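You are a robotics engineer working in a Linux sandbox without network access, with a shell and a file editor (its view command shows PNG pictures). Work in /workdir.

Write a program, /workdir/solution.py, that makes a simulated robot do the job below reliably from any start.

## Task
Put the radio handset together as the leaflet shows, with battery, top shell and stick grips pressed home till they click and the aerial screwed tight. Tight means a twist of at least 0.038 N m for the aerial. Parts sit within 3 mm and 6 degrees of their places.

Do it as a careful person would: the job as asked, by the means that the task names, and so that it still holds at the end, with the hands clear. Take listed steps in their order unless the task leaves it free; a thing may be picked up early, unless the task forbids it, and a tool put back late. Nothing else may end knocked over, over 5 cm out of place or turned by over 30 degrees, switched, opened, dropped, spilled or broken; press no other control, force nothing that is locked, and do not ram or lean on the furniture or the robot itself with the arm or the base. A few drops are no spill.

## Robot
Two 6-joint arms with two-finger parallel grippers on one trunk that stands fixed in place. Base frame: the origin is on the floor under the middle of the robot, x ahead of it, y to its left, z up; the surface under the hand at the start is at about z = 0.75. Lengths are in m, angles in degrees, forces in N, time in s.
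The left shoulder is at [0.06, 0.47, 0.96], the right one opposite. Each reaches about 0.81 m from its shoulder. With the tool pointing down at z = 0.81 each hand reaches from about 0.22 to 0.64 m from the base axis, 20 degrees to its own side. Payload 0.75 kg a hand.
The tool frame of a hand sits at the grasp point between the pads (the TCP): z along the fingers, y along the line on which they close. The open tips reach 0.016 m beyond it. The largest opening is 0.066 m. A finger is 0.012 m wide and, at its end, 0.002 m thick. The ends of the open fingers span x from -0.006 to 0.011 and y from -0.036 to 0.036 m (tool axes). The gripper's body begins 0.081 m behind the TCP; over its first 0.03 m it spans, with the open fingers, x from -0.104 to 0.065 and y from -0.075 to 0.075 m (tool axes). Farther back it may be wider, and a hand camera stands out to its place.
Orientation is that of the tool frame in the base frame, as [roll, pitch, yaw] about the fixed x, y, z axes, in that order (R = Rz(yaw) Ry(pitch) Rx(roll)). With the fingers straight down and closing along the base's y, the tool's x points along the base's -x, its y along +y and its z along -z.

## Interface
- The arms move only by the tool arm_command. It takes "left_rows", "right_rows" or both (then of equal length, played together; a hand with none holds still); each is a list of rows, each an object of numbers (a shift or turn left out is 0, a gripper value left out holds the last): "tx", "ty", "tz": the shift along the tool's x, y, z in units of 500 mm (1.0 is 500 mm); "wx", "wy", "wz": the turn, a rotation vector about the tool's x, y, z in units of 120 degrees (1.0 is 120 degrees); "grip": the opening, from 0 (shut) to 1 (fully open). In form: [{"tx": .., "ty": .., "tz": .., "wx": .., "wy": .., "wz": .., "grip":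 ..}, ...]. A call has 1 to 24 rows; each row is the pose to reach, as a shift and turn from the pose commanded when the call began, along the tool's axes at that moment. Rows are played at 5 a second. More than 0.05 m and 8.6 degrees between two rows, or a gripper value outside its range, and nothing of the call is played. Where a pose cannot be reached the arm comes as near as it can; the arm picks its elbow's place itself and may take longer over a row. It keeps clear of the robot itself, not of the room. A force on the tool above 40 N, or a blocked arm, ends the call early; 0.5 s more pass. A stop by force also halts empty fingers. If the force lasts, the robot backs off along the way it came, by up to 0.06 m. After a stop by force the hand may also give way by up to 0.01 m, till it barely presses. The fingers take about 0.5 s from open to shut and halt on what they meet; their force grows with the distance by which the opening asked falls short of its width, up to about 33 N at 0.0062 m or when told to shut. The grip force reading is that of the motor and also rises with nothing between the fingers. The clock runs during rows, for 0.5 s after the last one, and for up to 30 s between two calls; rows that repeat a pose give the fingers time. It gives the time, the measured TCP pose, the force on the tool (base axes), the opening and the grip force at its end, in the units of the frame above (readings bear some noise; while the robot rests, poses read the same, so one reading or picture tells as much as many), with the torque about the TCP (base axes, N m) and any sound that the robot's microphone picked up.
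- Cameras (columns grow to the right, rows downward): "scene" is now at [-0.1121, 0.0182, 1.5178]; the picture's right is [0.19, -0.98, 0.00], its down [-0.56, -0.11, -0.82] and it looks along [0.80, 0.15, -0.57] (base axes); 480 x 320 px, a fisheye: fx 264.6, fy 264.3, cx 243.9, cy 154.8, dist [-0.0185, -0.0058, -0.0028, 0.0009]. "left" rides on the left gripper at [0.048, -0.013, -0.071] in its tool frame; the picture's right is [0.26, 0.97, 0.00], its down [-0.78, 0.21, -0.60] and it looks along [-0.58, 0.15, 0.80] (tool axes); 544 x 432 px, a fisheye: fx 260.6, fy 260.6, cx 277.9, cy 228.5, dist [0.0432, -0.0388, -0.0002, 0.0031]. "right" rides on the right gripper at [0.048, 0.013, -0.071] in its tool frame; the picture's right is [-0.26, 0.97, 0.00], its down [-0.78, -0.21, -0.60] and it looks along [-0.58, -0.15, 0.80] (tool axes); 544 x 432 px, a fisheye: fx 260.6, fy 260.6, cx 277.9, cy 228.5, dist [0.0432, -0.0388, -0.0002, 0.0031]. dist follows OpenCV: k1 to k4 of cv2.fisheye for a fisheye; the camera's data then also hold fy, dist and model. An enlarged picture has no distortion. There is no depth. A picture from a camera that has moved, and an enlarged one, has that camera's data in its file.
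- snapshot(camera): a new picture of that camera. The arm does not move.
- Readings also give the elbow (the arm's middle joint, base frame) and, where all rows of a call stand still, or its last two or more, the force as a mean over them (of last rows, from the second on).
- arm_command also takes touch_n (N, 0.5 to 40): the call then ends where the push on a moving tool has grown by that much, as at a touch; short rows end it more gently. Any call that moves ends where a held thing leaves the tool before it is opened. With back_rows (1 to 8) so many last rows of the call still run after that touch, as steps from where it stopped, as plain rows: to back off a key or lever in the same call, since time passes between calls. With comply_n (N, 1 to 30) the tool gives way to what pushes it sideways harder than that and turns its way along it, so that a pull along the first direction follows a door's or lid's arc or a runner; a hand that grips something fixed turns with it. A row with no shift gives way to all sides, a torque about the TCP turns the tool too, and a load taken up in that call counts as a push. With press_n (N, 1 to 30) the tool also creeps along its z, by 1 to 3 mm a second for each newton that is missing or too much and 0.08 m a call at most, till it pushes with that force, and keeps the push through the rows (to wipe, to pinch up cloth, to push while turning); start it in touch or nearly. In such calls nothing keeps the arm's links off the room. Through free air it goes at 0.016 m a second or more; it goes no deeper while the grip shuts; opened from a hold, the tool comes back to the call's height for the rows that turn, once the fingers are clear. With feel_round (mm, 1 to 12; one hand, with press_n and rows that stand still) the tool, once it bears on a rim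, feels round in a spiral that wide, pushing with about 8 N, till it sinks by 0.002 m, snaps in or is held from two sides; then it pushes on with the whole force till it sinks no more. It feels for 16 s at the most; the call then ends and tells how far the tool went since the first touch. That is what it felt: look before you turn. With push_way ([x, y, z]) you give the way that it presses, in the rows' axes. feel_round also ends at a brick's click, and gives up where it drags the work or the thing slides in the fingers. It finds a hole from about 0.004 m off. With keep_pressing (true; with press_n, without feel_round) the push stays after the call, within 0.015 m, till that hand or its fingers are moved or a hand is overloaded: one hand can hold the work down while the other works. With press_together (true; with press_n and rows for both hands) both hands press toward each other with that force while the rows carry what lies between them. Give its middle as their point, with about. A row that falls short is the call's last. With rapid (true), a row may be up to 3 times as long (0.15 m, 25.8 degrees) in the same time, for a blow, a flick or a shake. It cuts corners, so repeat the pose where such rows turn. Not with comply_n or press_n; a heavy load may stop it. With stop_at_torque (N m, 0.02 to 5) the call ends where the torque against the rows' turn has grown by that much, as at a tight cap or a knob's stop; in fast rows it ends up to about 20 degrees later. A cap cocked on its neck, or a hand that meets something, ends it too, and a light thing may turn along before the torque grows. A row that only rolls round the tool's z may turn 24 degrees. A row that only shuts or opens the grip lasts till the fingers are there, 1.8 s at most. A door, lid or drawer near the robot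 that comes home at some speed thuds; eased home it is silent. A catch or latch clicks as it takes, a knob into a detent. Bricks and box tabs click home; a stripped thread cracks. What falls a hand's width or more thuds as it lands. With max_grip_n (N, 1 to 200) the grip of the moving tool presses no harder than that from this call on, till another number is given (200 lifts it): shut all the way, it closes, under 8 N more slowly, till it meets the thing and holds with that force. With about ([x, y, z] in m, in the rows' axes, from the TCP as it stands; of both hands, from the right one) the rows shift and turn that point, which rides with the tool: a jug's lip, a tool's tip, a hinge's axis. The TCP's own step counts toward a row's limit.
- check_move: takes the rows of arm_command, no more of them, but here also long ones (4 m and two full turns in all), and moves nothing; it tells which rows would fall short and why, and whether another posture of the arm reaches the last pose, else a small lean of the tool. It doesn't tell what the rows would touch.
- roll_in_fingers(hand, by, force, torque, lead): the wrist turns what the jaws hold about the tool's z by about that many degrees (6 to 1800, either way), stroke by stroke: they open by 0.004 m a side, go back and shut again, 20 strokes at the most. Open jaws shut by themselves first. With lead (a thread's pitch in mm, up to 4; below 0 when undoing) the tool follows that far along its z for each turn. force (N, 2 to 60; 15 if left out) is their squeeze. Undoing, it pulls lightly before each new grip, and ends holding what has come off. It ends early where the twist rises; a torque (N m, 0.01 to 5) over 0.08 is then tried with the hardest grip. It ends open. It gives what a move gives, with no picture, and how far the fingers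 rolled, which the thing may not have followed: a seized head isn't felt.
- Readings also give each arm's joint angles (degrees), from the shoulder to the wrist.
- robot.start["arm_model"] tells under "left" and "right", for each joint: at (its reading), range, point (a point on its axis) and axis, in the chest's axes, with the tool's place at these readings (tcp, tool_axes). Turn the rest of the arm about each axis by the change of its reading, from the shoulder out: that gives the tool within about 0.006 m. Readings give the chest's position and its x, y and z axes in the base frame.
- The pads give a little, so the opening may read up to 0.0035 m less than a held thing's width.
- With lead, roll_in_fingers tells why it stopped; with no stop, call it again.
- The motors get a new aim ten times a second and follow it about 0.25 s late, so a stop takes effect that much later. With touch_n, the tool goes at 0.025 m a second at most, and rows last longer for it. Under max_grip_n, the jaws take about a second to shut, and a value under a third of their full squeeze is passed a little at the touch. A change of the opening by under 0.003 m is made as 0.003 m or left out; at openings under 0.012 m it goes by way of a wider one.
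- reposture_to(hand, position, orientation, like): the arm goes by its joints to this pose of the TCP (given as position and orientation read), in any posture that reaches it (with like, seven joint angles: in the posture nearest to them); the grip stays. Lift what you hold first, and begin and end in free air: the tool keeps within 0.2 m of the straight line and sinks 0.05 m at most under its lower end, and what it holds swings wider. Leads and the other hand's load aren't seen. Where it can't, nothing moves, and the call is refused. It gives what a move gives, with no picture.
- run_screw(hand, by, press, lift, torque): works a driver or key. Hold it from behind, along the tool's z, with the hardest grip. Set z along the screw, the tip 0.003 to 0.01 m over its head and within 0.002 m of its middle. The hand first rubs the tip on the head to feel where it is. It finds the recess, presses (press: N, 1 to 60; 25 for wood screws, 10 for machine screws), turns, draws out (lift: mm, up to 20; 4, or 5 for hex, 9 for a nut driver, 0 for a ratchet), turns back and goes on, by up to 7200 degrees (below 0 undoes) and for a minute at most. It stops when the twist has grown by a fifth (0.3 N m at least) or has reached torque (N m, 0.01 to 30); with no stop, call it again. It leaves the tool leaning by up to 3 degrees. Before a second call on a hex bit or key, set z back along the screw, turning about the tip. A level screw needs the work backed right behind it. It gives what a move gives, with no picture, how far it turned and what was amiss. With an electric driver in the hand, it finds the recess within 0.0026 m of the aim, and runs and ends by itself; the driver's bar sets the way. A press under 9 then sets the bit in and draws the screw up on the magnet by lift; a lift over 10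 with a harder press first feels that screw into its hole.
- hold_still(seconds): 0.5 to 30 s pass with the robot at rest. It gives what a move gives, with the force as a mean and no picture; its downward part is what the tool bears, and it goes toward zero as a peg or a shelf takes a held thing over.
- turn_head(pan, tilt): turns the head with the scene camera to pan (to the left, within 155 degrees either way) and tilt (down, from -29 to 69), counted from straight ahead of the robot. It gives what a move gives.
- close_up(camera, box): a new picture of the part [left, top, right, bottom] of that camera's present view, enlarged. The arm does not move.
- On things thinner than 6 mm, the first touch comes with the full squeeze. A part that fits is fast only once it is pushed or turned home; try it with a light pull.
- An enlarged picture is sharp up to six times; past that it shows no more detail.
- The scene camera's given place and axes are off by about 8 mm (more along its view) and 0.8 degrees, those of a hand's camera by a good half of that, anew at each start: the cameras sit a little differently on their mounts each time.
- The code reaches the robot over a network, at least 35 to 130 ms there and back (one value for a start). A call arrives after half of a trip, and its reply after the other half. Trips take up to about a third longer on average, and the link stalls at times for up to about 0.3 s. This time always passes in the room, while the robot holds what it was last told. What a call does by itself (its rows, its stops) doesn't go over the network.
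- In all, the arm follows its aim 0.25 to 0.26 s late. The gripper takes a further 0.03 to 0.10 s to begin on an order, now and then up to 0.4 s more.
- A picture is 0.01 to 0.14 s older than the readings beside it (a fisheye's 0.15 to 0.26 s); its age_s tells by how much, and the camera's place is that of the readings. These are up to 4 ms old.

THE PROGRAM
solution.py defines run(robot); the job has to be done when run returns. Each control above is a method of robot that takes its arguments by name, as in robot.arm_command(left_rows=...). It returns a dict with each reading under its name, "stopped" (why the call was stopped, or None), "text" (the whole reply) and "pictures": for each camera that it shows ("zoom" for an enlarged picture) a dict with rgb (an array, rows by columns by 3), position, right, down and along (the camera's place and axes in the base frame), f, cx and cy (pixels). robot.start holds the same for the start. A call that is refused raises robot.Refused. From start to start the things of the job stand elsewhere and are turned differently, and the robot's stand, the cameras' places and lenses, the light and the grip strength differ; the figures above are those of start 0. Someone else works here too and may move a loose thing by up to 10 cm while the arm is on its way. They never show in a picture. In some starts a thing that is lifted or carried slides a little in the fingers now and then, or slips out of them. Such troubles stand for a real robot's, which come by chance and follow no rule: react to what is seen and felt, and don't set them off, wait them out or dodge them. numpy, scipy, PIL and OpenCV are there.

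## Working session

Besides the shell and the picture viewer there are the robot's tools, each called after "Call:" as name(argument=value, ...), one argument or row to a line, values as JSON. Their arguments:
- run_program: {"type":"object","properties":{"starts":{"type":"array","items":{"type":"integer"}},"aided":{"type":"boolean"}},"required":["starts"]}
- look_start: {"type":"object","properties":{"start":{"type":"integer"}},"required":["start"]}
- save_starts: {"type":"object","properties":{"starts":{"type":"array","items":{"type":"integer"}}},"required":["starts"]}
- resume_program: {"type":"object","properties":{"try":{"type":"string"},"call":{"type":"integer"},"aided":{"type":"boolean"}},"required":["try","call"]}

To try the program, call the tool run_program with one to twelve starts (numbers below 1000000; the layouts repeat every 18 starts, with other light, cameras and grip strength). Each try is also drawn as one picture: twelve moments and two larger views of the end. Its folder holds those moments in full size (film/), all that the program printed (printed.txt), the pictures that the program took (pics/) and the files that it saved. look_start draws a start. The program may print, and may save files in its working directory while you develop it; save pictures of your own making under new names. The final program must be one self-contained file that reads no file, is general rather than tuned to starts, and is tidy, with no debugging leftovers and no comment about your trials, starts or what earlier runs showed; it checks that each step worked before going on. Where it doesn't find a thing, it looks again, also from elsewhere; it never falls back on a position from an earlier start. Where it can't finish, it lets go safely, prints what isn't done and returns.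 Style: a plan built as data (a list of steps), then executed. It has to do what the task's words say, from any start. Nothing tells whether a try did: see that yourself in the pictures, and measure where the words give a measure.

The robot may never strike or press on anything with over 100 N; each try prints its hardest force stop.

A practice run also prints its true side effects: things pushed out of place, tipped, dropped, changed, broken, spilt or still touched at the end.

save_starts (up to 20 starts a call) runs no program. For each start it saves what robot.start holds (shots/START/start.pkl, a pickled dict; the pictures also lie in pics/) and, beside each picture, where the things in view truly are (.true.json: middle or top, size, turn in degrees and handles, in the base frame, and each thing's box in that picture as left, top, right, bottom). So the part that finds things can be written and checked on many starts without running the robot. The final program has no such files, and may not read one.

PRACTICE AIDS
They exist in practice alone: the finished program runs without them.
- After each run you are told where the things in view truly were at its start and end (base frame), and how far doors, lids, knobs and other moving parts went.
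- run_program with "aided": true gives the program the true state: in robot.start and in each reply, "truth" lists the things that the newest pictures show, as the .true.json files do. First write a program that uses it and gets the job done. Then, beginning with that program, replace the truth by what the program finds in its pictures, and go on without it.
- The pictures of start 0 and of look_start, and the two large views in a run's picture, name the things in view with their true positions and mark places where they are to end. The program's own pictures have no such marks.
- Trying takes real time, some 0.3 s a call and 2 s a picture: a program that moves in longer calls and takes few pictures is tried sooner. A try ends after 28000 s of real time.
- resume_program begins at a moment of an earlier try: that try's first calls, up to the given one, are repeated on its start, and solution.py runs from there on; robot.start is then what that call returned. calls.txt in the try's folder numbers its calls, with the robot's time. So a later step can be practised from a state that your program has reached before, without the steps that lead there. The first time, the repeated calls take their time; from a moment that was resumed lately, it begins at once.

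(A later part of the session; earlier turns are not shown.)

```bash
cd /workdir/dev; cat geo.py
```

```text
import contextlib
import math
from dataclasses import dataclass, field

import cv2
import numpy as np
from scipy.optimize import least_squares
from scipy.spatial import ConvexHull
from scipy.spatial.transform import Rotation

MM = 0.001


# ---------------------------------------------------------------- poses

def pose(p=(0, 0, 0), R=None):
    T = np.eye(4)
    T[:3, 3] = p
    if R is not None:
        T[:3, :3] = R
    return T


def rpy(roll=0.0, pitch=0.0, yaw=0.0):
    return Rotation.from_euler("xyz", [roll, pitch, yaw], degrees=True).as_matrix()


def turn(vector):
    return Rotation.from_rotvec(vector).as_matrix()


def turn_of(R):
    return Rotation.from_matrix(R[:3, :3]).as_rotvec()


def inv(T):
    return pose(-T[:3, :3].T @ T[:3, 3], T[:3, :3].T)


def carry(T, points):
    return np.asarray(points) @ T[:3, :3].T + T[:3, 3]


def step(twist):
    return pose(twist[:3], turn(twist[3:]))


def gap(A, B):
    """The shift and turn that lead from pose A to pose B, in A's axes."""
    D = inv(A) @ B
    return np.r_[D[:3, 3], turn_of(D)]


def unit(v):
    v = np.asarray(v, float)
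    return v / np.maximum(np.linalg.norm(v, axis=-1, keepdims=True), 1e-12)


def shifted(T, offset):
    return pose(T[:3, 3] + offset, T[:3, :3])


DOWN = rpy(180, 0, 180)


# ---------------------------------------------------------------- shapes

def outline(width, length, radius=0.0, centre=(0, 0), pieces=4):
    """Corners of a rectangle with rounded corners, counter-clockwise."""
    points = []
    for k, (sx, sy) in enumerate(((1, 1), (-1, 1), (-1, -1), (1, -1))):
        for a in np.radians(90 * k + np.linspace(0, 90, pieces + 1 if radius else 1)):
            points.append((sx * (width / 2 - radius) + radius * math.cos(a), sy * (length / 2 - radius) + radius * math.sin(a)))
    return np.array(points) + centre


def circle(radius, centre=(0, 0), pieces=24):
    a = np.linspace(0, 2 * np.pi, pieces, endpoint=False)
    return np.c_[np.cos(a), np.sin(a)] * radius + centre


def level(points, z):
    return np.c_[points, np.full(len(points), z)]


class Shape:
    """The edges that a camera can find on a thing, and the convex solids that hide edges. Built in mm."""

    def __init__(self, spacing=1.5):
        self.spacing = spacing
        self.points, self.tangents = np.zeros((0, 3)), np.zeros((0, 3))
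        self.rounds, self.solids, self.corners = np.zeros((0, 8)), [], []

    def line(self, a, b):
        a, b = np.array(a, float), np.array(b, float)
        n = max(1, int(np.linalg.norm(b - a) / self.spacing + 0.47))
        along = (np.arange(n)[:, None] + 0.5) / n
        self.points = np.r_[self.points, (a + along * (b - a)) * MM]
        self.tangents = np.r_[self.tangents, np.tile(unit(b - a), (n, 1))]

    def path(self, corners):
        for a, b in zip(corners[:-1], corners[1:]):
            self.line(a, b)

    def loop(self, corners, z):
        self.path(level(np.r_[corners, corners[:1]], z))

    def ring(self, radius, z, centre=(0, 0)):
        rim = circle(1.0, pieces=max(10, int(2 * np.pi * radius / self.spacing + 0.47)))
        self.points = np.r_[self.points, level(rim * radius + centre, z) * MM]
        self.tangents = np.r_[self.tangents, level(rim[:, ::-1] * (-1, 1), 0)]

    def solid(self, corners):
        corners = np.array(corners, float) * MM
        self.corners.append(corners)
        self.solids.append(np.unique(ConvexHull(corners).equations.round(6), axis=0))

    def prism(self, corners, bottom, top, foot=True):
        self.solid(np.r_[level(corners, bottom), level(corners, top)])
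        self.loop(corners, top)
        if foot:
            self.loop(corners, bottom)
        if len(corners) == 4:
            for x, y in corners:
                self.line((x, y, bottom), (x, y, top))

    def cone(self, a, b, first, last):
        """A round surface from a to b with these radii at its ends. Its outline depends on the view."""
        a, b = np.array(a, float), np.array(b, float)
        n = int(np.linalg.norm(b - a) / self.spacing + 0.47)
        along = (np.arange(n)[:, None] + 0.5) / max(n, 1)
        taper = (last - first) / np.linalg.norm(b - a)
        self.rounds = np.r_[self.rounds, np.c_[(a + along * (b - a)) * MM, np.tile(unit(b - a), (n, 1)),
                                               (first + along * (last - first)) * MM, np.full(n, taper)]]

    def turned(self, profile, centre=(0, 0), rings=None):
        """A round body from its (radius, height) corners, of which all or those listed in rings show as edges."""
        for k, (r, z) in enumerate(profile):
            if rings is None or k in rings:
                self.ring(r, z, centre)
        for (r0, z0), (r1, z1) in zip(profile[:-1], profile[1:]):
            if z1 - z0 > 0.2:
                self.solid(np.r_[level(circle(r0, centre, 12), z0), level(circle(r1, centre, 12), z1)])
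                self.cone((*centre, z0), (*centre, z1), r0, r1)

    def add(self, other, T):
        """Take in another shape that stands at pose T."""
        self.points = np.r_[self.points, carry(T, other.points)]
        self.tangents = np.r_[self.tangents, other.tangents @ T[:3, :3].T]
        middle, axis, sizes = np.split(other.rounds, [3, 6], axis=1)
        self.rounds = np.r_[self.rounds, np.c_[carry(T, middle), axis @ T[:3, :3].T, sizes]]
        self.corners += [carry(T, corners) for corners in other.corners]
        self.solids += [planes @ inv(T) for planes in other.solids]
        return self

    def edges(self, eye):
        """Edge points and tangents, with the outlines of the round surfaces as seen from eye."""
        middle, axis, radius, taper = np.split(self.rounds, [3, 6, 7], axis=1)
        height = ((eye - middle) * axis).sum(1, keepdims=True)
        out = eye - middle - height * axis
        cosine = (radius + taper * height) / np.maximum(np.linalg.norm(out, axis=1, keepdims=True), 1e-9)
        keep = np.abs(cosine[:, 0]) < 0.98
        points, tangents = [self.points], [self.tangents]
        for sign in (1, -1):
            side = cosine * unit(out) + sign * np.sqrt(np.maximum(1 - cosine ** 2, 0)) * np.cross(axis, unit(out))
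            points.append((middle + radius * side)[keep])
            tangents.append(unit(axis + taper * side)[keep])
        return np.concatenate(points), np.concatenate(tangents)

    def first_hits(self, eye, points, margin=0.0):
        """At what share of the way from eye to each point one of the solids, grown by margin, is met."""
        shares = np.full(len(points), np.inf)
        for planes in self.solids:
            start = planes[:, :3] @ eye + planes[:, 3] - margin
            slope = (points - eye) @ planes[:, :3].T
            at = -start / np.where(np.abs(slope) < 1e-12, 1e-12, slope)
            enter = np.where(slope < 0, at, 0).max(1)
            leave = np.where(slope >= 0, at, 1).min(1)
            shares = np.minimum(shares, np.where(enter < leave, enter, np.inf))
        return shares

    def hides(self, eye, points, margin=-0.1 * MM):
        return self.first_hits(eye, points, margin) < 1


# ---------------------------------------------------------------- pictures

class Shot:
    """An enlarged picture with the pose of its camera (x right, y down, z along the view) and the colour it gives the board."""

    def __init__(self, picture, T=None, wood=None):
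        self.rgb, self.wood = picture["rgb"], wood
        self.smooth = cv2.GaussianBlur(self.rgb.astype(np.float32), (0, 0), 0.9)
        self.f, self.centre = picture["f"], np.array([picture["cx"], picture["cy"]])
        self.T = camera_pose(picture) if T is None else T
        self.size = np.array(self.rgb.shape[1::-1])

    def project(self, points):
        local = carry(inv(self.T), points)
        return self.f * local[..., :2] / np.maximum(local[..., 2:], 1e-4) + self.centre

    def ray(self, pixel):
        pixel = np.asarray(pixel, float)
        local = np.concatenate([(pixel - self.centre) / self.f, np.ones_like(pixel[..., :1])], -1)
        return unit(local @ self.T[:3, :3].T)

    def on_level(self, pixel, z):
        ray = self.ray(pixel)
        return self.T[:3, 3] + ray * ((z - self.T[2, 3]) / ray[..., 2:])

    def inside(self, pixels, border=3):
        return ((pixels > border) & (pixels < self.size - 1 - border)).all(-1)

    def sample(self, pixels):
        grid = pixels.astype(np.float32)
        return cv2.remap(self.smooth, grid[..., 0], grid[..., 1], cv2.INTER_LINEAR, borderMode=cv2.BORDER_REPLICATE)

    def edges_across(self, pixels, normals, reach, keep=4):
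        """Offsets along the normals (px) and strengths of the clearest edges near each pixel."""
        offsets = np.arange(-reach - 2, reach + 3)
        across = pixels[:, None] + offsets[None, :, None] * normals[:, None]
        along = normals[:, None, ::-1] * (-1, 1)
        profile = sum(self.sample(across + k * along) for k in (-3, -1.5, 0, 1.5, 3)) / 5
        change = (profile[:, 2:] - profile[:, :-2]) / 2
        slope = np.sqrt((change ** 2).mean(-1) + 3 * change.var(-1))
        before, peak, after = slope[:, :-2], slope[:, 1:-1], slope[:, 2:]
        strength = np.where((peak > before) & (peak >= after), peak / (0.7 + 0.012 * profile[:, 2:-2].mean(-1)), 0)
        place = offsets[2:-2] + 0.5 * (before - after) / np.minimum(before - 2 * peak + after, -1e-6)
        best = np.argsort(-strength, 1)[:, :keep]
        return np.take_along_axis(place, best, 1), np.take_along_axis(strength, best, 1)


def camera_pose(picture):
    axes = np.array([picture["right"], picture["down"], picture["along"]], float).T
    return pose(picture["position"], Rotation.from_matrix(axes).as_matrix())


def seen_edges(shape, T, shot, screens=()):
    """The shape's edge points in view: their indices, points, pixels and normals in the picture."""
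    eye = carry(inv(T), shot.T[:3, 3])
    points, tangents = shape.edges(eye)
    world = carry(T, points)
    pixels = shot.project(world)
    along = shot.project(carry(T, points + 1e-4 * tangents)) - pixels
    depth = (world - shot.T[:3, 3]) @ shot.T[:3, 2]
    index = np.flatnonzero(shot.inside(pixels) & (depth > 0.02) & (np.linalg.norm(along, axis=1) * depth > 3e-5 * shot.f))
    index = index[~shape.hides(eye, points[index])]
    for other, place, margin in screens:
        index = index[~other.hides(carry(inv(place), shot.T[:3, 3]), carry(inv(place), world[index]), margin)]
    return index, points[index], pixels[index], unit(along[index])[:, ::-1] * (-1, 1)


def slopes(points, normals, T, shot):
    """How far each point moves along its normal (px) for a small shift and turn of the shape."""
    local = inv(shot.T) @ T
    at = carry(local, points)
    push = np.c_[normals, -(normals * at[:, :2]).sum(1) / at[:, 2]] * (shot.f / at[:, 2:]) @ local[:3, :3]
    return np.c_[push, np.cross(points, push)]


def nearest_edges(miss, strength, scale):
    """For each point, the offset of its likeliest edge and how much to trust it."""
    trust = np.clip(strength - 1, 0, 3) / 3 * np.exp(-0.5 * (miss / scale) ** 2)
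    pick = trust.argmax(1)[:, None]
    return np.take_along_axis(miss, pick, 1)[:, 0], np.take_along_axis(trust, pick, 1)[:, 0]


def belief(shift, tilt, spin=None):
    """How firmly a fit is held to its guess, from the errors expected in mm and degrees."""
    return np.diag(1 / np.r_[np.broadcast_to(shift, 3) * MM, np.radians(np.r_[np.broadcast_to(tilt, 2), tilt if spin is None else spin])] ** 2)


LOOSE = belief(30, 20)


def refine(shape, T, shots, screens=(), guess=None, stiffness=LOOSE, scales=(5, 2.5, 1.2, 0.8)):
    """Lay the shape's edges on the pictures' edges. Returns the pose, the share of edges found and the information."""
    guess = T if guess is None else guess
    share, information = 0.0, np.zeros((6, 6))
    for scale in scales:
        found = []
        for shot in shots:
            _, points, pixels, normals = seen_edges(shape, T, shot, screens)
            if len(points):
                found.append((shot, points, pixels, normals) + shot.edges_across(pixels, normals, int(2.5 * scale + 2)))
        if sum(len(f[1]) for f in found) < 12:
            return T, 0.0, np.zeros((6, 6))
        for _ in range(5):
            information, pull, trusts = np.zeros((6, 6)), np.zeros(6), []
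            for shot, points, pixels, normals, place, strength in found:
                moved = ((shot.project(carry(T, points)) - pixels) * normals).sum(1)
                miss, trust = nearest_edges(place - moved[:, None], strength, scale)
                J = slopes(points, normals, T, shot)
                weighted = J.T * trust / (2 * scale) ** 2
                information += weighted @ J
                pull += weighted @ miss
                trusts.append(trust)
            T = T @ step(np.linalg.solve(information + stiffness, pull + stiffness @ gap(T, guess)))
        share = np.concatenate(trusts).mean()
    return T, share, information


def edge_maps(shot, shrink):
    """Edge strength of the shrunken picture for eight directions."""
    small = cv2.resize(shot.smooth, None, fx=1 / shrink, fy=1 / shrink, interpolation=cv2.INTER_AREA)
    gx, gy = (cv2.Sobel(small, cv2.CV_32F, dx, 1 - dx) / 8 for dx in (1, 0))
    floor = 1.0 + 0.03 * cv2.blur(small.mean(-1), (3, 3))
    maps = []
    for a in np.arange(8) * np.pi / 8:
        across, along = (np.sqrt((g ** 2).mean(-1) + 3 * g.var(-1)) for g in (gx * math.cos(a) + gy * math.sin(a), gy * math.cos(a) - gx * math.sin(a)))
        strength = np.clip((across - 1.5 * along) / floor - 0.3, 0, 1).astype(np.float32)
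        maps.append(cv2.GaussianBlur(strength, (0, 0), 0.8) - 0.6 * cv2.GaussianBlur(strength, (0, 0), 4))
    return maps


def directions(normals):
    return np.round(np.arctan2(normals[:, 1], normals[:, 0]) * 8 / np.pi).astype(int) % 8


def candidates(shape, T, shot, screens, reach, rolls=(0,), ranges=(1,), keep=3):
    """Poses within reach (m) across the line of sight at which the shape's edges fall on edges of the picture."""
    eye = shot.T[:3, 3]
    _, points, pixels, _ = seen_edges(shape, T, shot, screens)
    if len(points) < 12:
        return []
    middle = carry(T, points.mean(0))
    sight, distance = unit(middle - eye), np.linalg.norm(middle - eye)
    shrink = int(np.clip(np.ptp(pixels, axis=0).max() / 110, 1, 4))
    r = int(min(reach * shot.f / distance, 200) / shrink) + 1
    maps = [np.pad(m, r + 1) for m in edge_maps(shot, shrink)]
    peaks = []
    for roll in rolls:
        for factor in ranges:
            trial = pose(eye + (middle - eye) * factor, turn(sight * math.radians(roll))) @ pose(-middle) @ T
            _, points, pixels, normals = seen_edges(shape, trial, shot, screens)
            every = max(1, len(points) // 250)
            cells = np.round((pixels[::every] + 0.5) / shrink - 0.5).astype(int)
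            score = np.zeros((2 * r + 1, 2 * r + 1), np.float32)
            for (u, v), b in zip(cells, directions(normals[::every])):
                score += maps[b][v + 1:v + 2 * r + 2, u + 1:u + 2 * r + 2]
            score /= max(len(cells), 12)
            tops = np.argwhere((score == cv2.dilate(score, np.ones((5, 5)))) & (score > max(0.7 * score.max(), 0)))
            peaks += [(score[v, u], trial, (np.array([u, v]) - r) * shrink) for v, u in tops]
    poses = []
    for _, trial, shift in sorted(peaks, key=lambda p: -p[0]):
        at = carry(trial, carry(inv(T), middle))
        moved = shifted(trial, eye + shot.ray(shot.project(at) + shift) * np.linalg.norm(at - eye) - at)
        if all(np.linalg.norm(gap(moved, other) * (1, 1, 1, 0.03, 0.03, 0.03)) > 0.0015 for other in poses):
            poses.append(moved)
        if len(poses) == keep:
            break
    return poses


def shaken(shape, fit, shots, screens, guess, stiffness):
    """The best of a fit and of fits begun beside it, in the directions that the pictures tell least about."""
    T, _, information = fit
    size = np.r_[1, 1, 1, [1 / np.ptp(shape.points, axis=0).max()] * 3]
    values, ways = np.linalg.eigh((information + stiffness) * np.outer(size, size))
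    spread = math.sqrt(sum(len(seen_edges(shape, T, shot, screens)[0]) for shot in shots))
    nudges = [sign * min(spread / math.sqrt(value), 0.008) * way * size for value, way in zip(values[:3], ways.T) for sign in (1, -1)]
    return max([fit] + [refine(shape, T @ step(n), shots, screens, guess, stiffness, (2, 1.2)) for n in nudges], key=lambda f: f[1])


def locate(shape, T, shots, screens=(), reach=0.01, rolls=(0,), ranges=(1,), stiffness=LOOSE, keep=3):
    """The best fit of the shape within reach of pose T: pose, share of edges found, information."""
    starts = [T] + candidates(shape, T, shots[0], screens, reach, rolls, ranges, keep)
    fits = [refine(shape, start, shots, screens, T, stiffness, scales) for start in starts for scales in ((6, 3, 1.2), (2, 1.2))]
    fit = shaken(shape, max(fits, key=lambda f: f[1]), shots, screens, T, stiffness)
    return refine(shape, fit[0], shots, screens, T, stiffness, (1.2, 0.9))


def sweep(shape, shot, xs, ys, z, yaws):
    """The pose on a level grid at which the shape's edges fall best on those of the picture."""
    maps, spots = np.array(edge_maps(shot, 2)), np.array([(x, y, z) for x in xs for y in ys])
    best = []
    for yaw in yaws:
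        R = rpy(yaw=yaw)
        _, points, _, normals = seen_edges(shape, pose(spots.mean(0), R), shot)
        cells = np.clip((shot.project(points @ R.T + spots[:, None]) + 0.5) / 2, 0, np.array(maps.shape[:0:-1]) - 1).astype(int)
        score = maps[directions(normals), cells[..., 1], cells[..., 0]].mean(1)
        best.append((score.max(), pose(spots[score.argmax()], R)))
    return max(best, key=lambda b: b[0])[1]
```

```bash
cd /workdir/dev; cat shapes.py world.py
```

```text
from geo import *


# ---------------------------------------------------------------- the parts, in mm, turned as the leaflet shows them

BOARD = outline(250, 520, centre=(-10, 0))
BOARD_HEIGHT = 14
TABLE = 0.75


def board_shape():
    """The board with its two rails."""
    shape = Shape(8)
    shape.prism(BOARD, -BOARD_HEIGHT, 0, foot=False)
    for y in (148, 192):
        shape.prism(outline(48, 6, centre=(35, y)), 0, 8)
    return shape


def pegs_shape():
    shape = Shape(8)
    for centre in ((-75, -127), (-75, -172), (-40, -222)):
        shape.prism(outline(5, 5, centre=centre), 0, 7)
    return shape


def lower_shell_shape():
    """The lower shell between the blocks that hold it on the board."""
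    shape = Shape(2)
    outer, inner = outline(54, 160, 9.1), outline(48.9, 154.9, 6.5)
    for k in range(len(outer)):
        wall = np.array([outer[k - 1], outer[k], inner[k], inner[k - 1]])
        shape.solid(np.r_[level(wall, 0), level(wall, 13.7)])
    shape.solid(np.r_[level(inner, 0), level(inner, 2.8)])
    for corners, z in ((outer, 13.7), (inner, 13.7), (inner, 2.8), (outer, 0)):
        shape.loop(corners, z)
    for side in (1, -1):
        for centre, size in [((side * 33.3, y), (10.9, 21.7)) for y in (57.9, 0, -57.9)] + [((0, side * 86.2), (21.7, 10.9))]:
            shape.prism(outline(*size, centre=centre), 0, 8.45)
            shape.ring(2.2, 9, centre)
        shape.turned([(4, 2.8), (4, 10.8), (1.96, 10.8), (1.96, 15.75)], (side * 13, -21 + side * 34))
        shape.turned([(3, 2.8), (3, 10.8)], (-side * 13, -21 + side * 34))
        for y in (29.2, 67.6):
            shape.prism(outline(1.85, 9.5, centre=(side * 14.5, y)), 2.8, 6.7)
        for y in (22, -66):
            shape.prism(outline(3.4, 8.1, centre=(side * 22.7, y)), 2.8, 16)
    shape.prism(outline(30.8, 2.5, centre=(0, 23)), 2.8, 6.7)
    shape.turned([(4.45, 2.8), (4.45, 25.3), (2, 25.3), (2, 33.8), (1.2, 35)], (0, -69), rings=(0, 1, 2, 3))
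    return shape


def battery_shape():
    shape = Shape(1.5)
    core = outline(24, 42.8, centre=(0, -1.6))
    shape.solid(np.concatenate([level(outline(24 + 2 * r, 42.8 + 2 * r, r, (0, -1.6), 2), 8.5 + side * z)
                                for r, z in ((1, 7.5), (0.7, 8.2), (0.01, 8.5)) for side in (1, -1)]))
    for k in range(4):
        for a, b in (((*core[k - 1], 1), (*core[k], 1)), ((*core[k - 1], 16), (*core[k], 16)), ((*core[k], 1), (*core[k], 16))):
            shape.cone(a, b, 1, 1)
    shape.line((-12, 11.85, 17), (12, 11.85, 17))
    shape.path([(-12.8, 11.85, 16.8), (-12.8, 20.6, 16.8), (12.8, 20.6, 16.8), (12.8, 11.85, 16.8)])
    for x, radius in ((-6.3, 2.9), (6.3, 3.7)):
        shape.add(round_shape([(radius, 20.8), (radius, 24)], rings=(1,), spacing=1.5), pose((x * MM, 0, 8.5 * MM), rpy(-90)))
    return shape


def circuit_board_shape():
    shape = Shape(1.5)
    shape.prism(outline(38, 80, 2.66, pieces=2), 0, 1.6, foot=False)
    for side in (1, -1):
        centre = (0, side * 22.95)
        shape.ring(2.24, 1.6, (side * 13, side * 34))
        shape.prism(outline(15.2, 15.2, centre=centre), 1.6, 11.8, foot=False)
        shape.prism(outline(3.8, 9.75, centre=(-9.5, centre[1])), 2.3, 10.95)
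        shape.ring(4.96, 12.1, centre)
        shape.turned([(2.2, 14.5), (2.2, 28.25), (1.3, 29.15)], centre, rings=(1, 2))
    shape.prism(outline(6.8, 6.8), 1.6, 4.1)
    shape.turned([(2, 4.1), (2, 10.2)])
    shape.prism(outline(5, 18, centre=(13.45, 0)), 1.6, 3.3, foot=False)
    shape.turned([(2.5, 1.6), (2.5, 9.1)], (-13.95, -12))
    return shape


def top_shell_shape():
    shape = Shape(2)
    shape.prism(outline(54, 160, 9), 0, 13.6)
    shape.loop(outline(29.9, 56, centre=(0, 45.2)), 13.6)
    for y in (2, -44):
        shape.ring(9.9, 14.1, (0, y))
        shape.ring(6.15, 14.1, (0, y))
    shape.ring(6.35, 13.6, (0, -21))
    shape.ring(2.5, 13.6, (0, -69))
    return shape


def round_shape(profile, rings=None, spacing=1.0):
    shape = Shape(spacing)
    shape.turned(profile, rings=rings)
    return shape


def leaflet_shape():
    """A card that leans back on its stand."""
    shape = Shape(8)
    face = [(-92, -210, 0), (56, -210, 265), (56, 210, 265), (-92, 210, 0)]
    shape.path(face + face[:1])
    shape.solid(face + [(96, -210, 0), (96, 210, 0)])
    return shape


# ---------------------------------------------------------------- the hand, in mm in the tool frame

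OPENING = 0.066
PAD = np.array([2.9, 0, 13.8]) * MM
FINGER_TIP = np.array([(8.2, -0.1, 16.45), (-1.65, -0.15, 16.3), (-1.6, 1.5, 17.5), (7.9, 1.5, 17.5)])
FINGER_WAIST = np.array([(15.35, 3.95, -21.7), (-15.2, 3.6, -21.7), (-15, 18.4, -21.7), (15.75, 18.4, -21.7)])
FINGER_WINDOW = np.array([(-5.45, 3.8, -21.7), (1.9, 1.7, -1.2), (5.85, 3.8, -21.7)])
HAND_BODY = [((-36, 36), (-77, 77), (-135, -80)), ((-105, -36), (-26, 26), (-150, -78)), ((28, 67), (-32, 32), (-115, -58)),
             ((-45, 45), (-45, 45), (-220, -135))]


def fingers_shape(opening):
    shape = Shape(1)
    root = 2 * FINGER_WAIST - FINGER_TIP
    for side in (1, -1):
        tip, waist, window, far = ((p + (0, opening / MM / 2, 0)) * (1, side, 1) for p in (FINGER_TIP, FINGER_WAIST, FINGER_WINDOW, root))
        shape.solid(np.r_[tip, far])
        shape.path([waist[1], tip[1], tip[0], tip[3], waist[3]])
        shape.path(window)
    return shape


def finger_points(opening):
    """Points on the outside of both fingers."""
    corners = [FINGER_TIP + share * (FINGER_WAIST - FINGER_TIP) for share in np.r_[0:0.5:0.1, 0.5:2.5:0.25]]
    points = np.concatenate([c + share * (np.roll(c, 1, 0) - c) for c in corners for share in (0, 0.33, 0.67)])
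    points[:, 1] = np.minimum(points[:, 1], 30) + opening / MM / 2
    return np.r_[points, points * (1, -1, 1)] * MM


def body_points():
    """Points on the outside of the gripper's body and wrist."""
    points = []
    for box in HAND_BODY:
        grid = np.stack(np.meshgrid(*[np.linspace(a, b, int((b - a) / 14) + 2) for a, b in box]), -1).reshape(-1, 3)
        points.append(grid[((grid == np.min(box, 1)) | (grid == np.max(box, 1))).any(1)])
    return np.concatenate(points) * MM
from plan import *


# ---------------------------------------------------------------- finding things

WOODS = [(1, 1, 1), (0.7, 0.63, 0.39), (0.85, 0.65, 0.48)]


def block(xs, ys, zs):
    return np.array([(x, y, z) for x in xs for y in ys for z in zs])


def wood_colour(shots, fixture):
    """The colour that the board has in these pictures of one camera."""
    spots = carry(fixture, block(np.linspace(-0.13, 0.11, 25), np.linspace(-0.25, 0.25, 50), (0,)))
    colours = np.concatenate([shot.sample(shot.project(spots)[None])[0][shot.inside(shot.project(spots))] for shot in shots])
    return np.median(colours[colours[:, 1] >= np.median(colours[:, 1]) * 0.75], axis=0)


def tinted(shot, tint):
    """Where the picture has this tint, lit or in shade."""
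    shares = shot.smooth / shot.wood
    likeness = unit(shares) @ unit(tint)
    brightness = np.linalg.norm(shares, axis=-1) / np.linalg.norm(tint)
    rivals = np.max([unit(shares) @ unit(other) for other in WOODS], axis=0)
    dark = max(tint) < 0.5
    return (likeness > (0.97 if dark else np.maximum(rivals, 0.98))) & (brightness > 0.27) & (brightness < 1.5)


def landed(part, T, eye, ground):
    """The pose at which the part meets the ground when it is slid along the line of sight."""
    sight = unit(carry(T, part.middle) - eye)
    trials = pose(R=T[:3, :3]) + np.zeros((200, 1, 1))
    trials[:, :3, 3] = T[:3, 3] + np.linspace(-0.06, 0.04, 200)[:, None] * sight
    in_view = np.cumprod(ground.room(trials, part.centre[None], 0) > 0)
    return trials[np.argmax(np.arange(200) * in_view * (ground.room(trials, part.cloud, 0) > 0))]


def levelled(part, T):
    """The pose without a small tilt, which a part that lies flat cannot have."""
    up = T[2, :3]
    rest = max((rpy(*rest)[2] for rest in part.rests), key=lambda axis: axis @ up)
    lying = rest if abs(rest[2]) > 0.5 or not part.is_round else np.r_[unit(up[:2]) * np.linalg.norm(rest[:2]), rest[2]]
    if lying @ up < math.cos(math.radians(3.5 if part.overhangs else 10)):
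        return T
    return T @ pose(part.centre, turn(np.cross(lying, up))) @ pose(-part.centre)


def grid_over(part, T, shot):
    """Pixels that cover the part at pose T, and the area that each stands for."""
    corners = shot.project(carry(T, part.corners))
    low, high = np.maximum(corners.min(0), 0), np.minimum(corners.max(0), shot.size - 1)
    pitch = max(1, int(math.sqrt(np.prod(np.maximum(high - low, 0)) / 1500) + 0.5))
    pixels = np.stack(np.meshgrid(*[np.arange(int(a), b, pitch, dtype=int) for a, b in zip(low, high)]), -1).reshape(-1, 2)
    return pixels[part.coloured(T, shot, pixels)], pitch ** 2


def shows(part, T, shot):
    """The share of the part at pose T that has its colour in the picture."""
    pixels, _ = grid_over(part, T, shot)
    return tinted(shot, part.tint)[pixels[:, 1], pixels[:, 0]].mean() if len(pixels) > 10 else 0.0


def overlap(part, T, shot, patch):
    """How well the part at pose T matches a patch of its colour, from 0 to 1."""
    pixels, area = grid_over(part, T, shot)
    common = patch[pixels[:, 1], pixels[:, 0]].sum() * area
    return common / max(len(pixels) * area + patch.sum() - common, 1)


def patches(part, shot, ground):
    """The patches of the part's colour that could be the part."""
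    mask = tinted(shot, part.tint)
    scale = shot.f / (shot.T[2, 3] - TABLE) * abs(shot.T[2, 2])
    joined = cv2.morphologyEx(mask.astype(np.uint8), cv2.MORPH_CLOSE, np.ones((2 * int(0.002 * scale) + 1,) * 2))
    count, labels, stats, centres = cv2.connectedComponentsWithStats(joined)
    for k in range(1, count):
        spot = shot.on_level(centres[k], TABLE + 0.022)
        area = stats[k, cv2.CC_STAT_AREA] * (np.linalg.norm(spot - shot.T[:3, 3]) / shot.f) ** 2
        if 0.25 < area / part.area < 2 and ground.within_bounds(spot):
            yield mask & (labels == k)


def identify(part, shot, patch, ground):
    """The score and pose of the part's best fit to a patch. In doubt, the part stands upright."""
    eye, centre = shot.T[:3, 3], np.argwhere(patch).mean(0)[::-1]
    spot, guesses = shot.on_level(centre, TABLE + 0.022), []
    for R in part.attitudes:
        T = landed(part, pose(spot - R @ part.centre, R), eye, ground)
        pixels, _ = grid_over(part, T, shot)
        if len(pixels):
            T = shifted(T, spot - shot.on_level(pixels.mean(0), TABLE + 0.022))
            guesses.append((overlap(part, T, shot, patch), T))
    fits = [(0.0, None)]
    for _, guess in sorted(guesses, key=lambda g: -g[0])[:6]:
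        for scales in ((4, 2, 1), (2, 1)):
            T, share, _ = refine(part.shape, guess, [shot], stiffness=belief(3, 6 if part.overhangs else 2, 10), scales=scales)
            fits.append((share * overlap(part, T, shot, patch) * (1.0 if T[2, 2] > 0.9 else 0.87), T))
    score, T = max(fits, key=lambda f: f[0])
    return score, T if T is None else landed(part, T, eye, ground)


class Bench:
    """What is where on the table. The lower shell, as the head camera finds it, fixes the frame for both arms."""

    def __init__(self, rig):
        self.rig, self.parts, self.seated = rig, loose_parts(), {}
        self.board, self.pegs, self.shell, self.leaflet = board_shape(), pegs_shape(), lower_shell_shape(), []
        self.head = self.fixture = self.wood = None
        self.correction = np.eye(4)

    def handset(self, without=None):
        """The shape of the handset as far as it is put together."""
        shape = Shape().add(self.shell, np.eye(4))
        for part, place in self.seated.items():
            if part is not without:
                shape.add(part.shape, place)
        return shape

    def look(self, points, margin=0):
        picture = self.rig.enlarge("scene", self.head, points, margin)
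        return Shot(picture, self.correction @ camera_pose(picture), self.wood)

    def halves(self, fixture):
        return [self.look(carry(fixture, block((-0.2, 0.2), ys, (0,)))) for ys in ((-0.08, 0.36), (-0.42, 0.06))]

    def outskirts(self):
        return [self.look(block(xs, (y, y + 0.35), (TABLE,))) for xs in ((0.2, 0.5), (0.45, 0.75)) for y in (-0.62, -0.32, -0.02, 0.28)]

    def find_fixture(self, pan, tilt):
        """Find the board and the leaflet with the head turned this way."""
        self.rig.call("turn_head", pan=pan, tilt=tilt)
        self.head, self.correction = camera_pose(self.rig.call("snapshot", camera="scene")["pictures"]["scene"]), np.eye(4)
        wide, height = self.look(block((0.2, 0.75), (-0.5, 0.7), (TABLE, 1.0))), TABLE + BOARD_HEIGHT * MM
        T = sweep(self.board, wide, np.arange(0.27, 0.6, 0.006), np.arange(-0.25, 0.25, 0.006), height, range(-30, 31, 3))
        T = locate(self.board, T, [wide], stiffness=belief(12, 1, 3))[0]
        both = self.handset().add(self.board, np.eye(4))
        T, share, _ = locate(both, T, self.halves(T), reach=0.07, ranges=(0.97, 1, 1.03), stiffness=belief(20, 1, 3), keep=4)
        if share < 0.5:
            return False
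        eye = wide.T[:3, 3]
        upright = pose(eye, turn(np.cross(T[:3, 2], UP))) @ pose(-eye)
        self.correction = pose((height - (upright @ T)[2, 3]) * UP) @ upright
        self.fixture, wide.T = self.correction @ T, self.correction @ wide.T
        self.wood, shape = wood_colour([wide], self.fixture), leaflet_shape()
        xs, ys = self.fixture[0, 3] + np.arange(0.18, 0.36, 0.006), self.fixture[1, 3] + np.arange(0.2, 0.55, 0.006)
        self.leaflet = [(shape, sweep(shape, wide, xs, ys, TABLE, range(-16, 17, 2)))]
        return True

    def ground(self):
        return Relief([(self.board, self.fixture), (self.handset(), self.fixture)], self.fixture)

    def loose(self):
        return [part for part in self.parts.values() if part not in self.seated]

    def relief(self, without=None):
        things = [(shape, self.fixture) for shape in (self.board, self.pegs, self.handset(without))] + self.leaflet
        return Relief(things + [(p.shape, p.pose) for p in self.loose() if p is not without and p.pose is not None], self.fixture)

    def sightings(self, part, shots, ground):
        """Scores and poses of what may be the part, best first, leaving out what is known to be another part."""
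        others = np.array([carry(p.pose, p.centre) for p in self.parts.values() if p is not part and p.pose is not None
                           and (p not in self.seated or unit(p.tint) @ unit(part.tint) > 0.97)]).reshape(-1, 3)
        found = []
        for shot in shots:
            eye = shot.T[:3, 3]
            for score, T in (identify(part, shot, patch, ground) for patch in patches(part, shot, ground)):
                if score > 0.15 and (np.linalg.norm(np.cross(others - eye, unit(carry(T, part.centre) - eye)), axis=1) > 0.009).all():
                    found.append((score, T))
        return sorted(found, key=lambda f: -f[0])

    def find(self, part, shots, look):
        """Find the part in the pictures and confirm it in a closer one."""
        ground, part.pose = self.ground(), None
        for _, rough in self.sightings(part, shots, ground)[:3]:
            for score, T in self.sightings(part, [look(carry(rough, part.corners), 5)], ground):
                if score > 0.4 and np.linalg.norm(carry(T, part.centre) - carry(rough, part.centre)) < 0.04:
                    part.pose = part.squared(levelled(part, T))
                    return True
        return False

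    def survey(self):
        """Find every loose part that is not where it was last seen."""
        shots = self.halves(self.fixture)
        for part in self.loose():
            if part.pose is not None and max(shows(part, part.pose, shot) for shot in shots) < 0.4:
                part.pose = None
        for part in self.loose():
            if part.pose is None:
                self.find(part, shots, self.look)

    def seat(self, part, place):
        part.pose, self.seated[part] = self.fixture @ place, place
```

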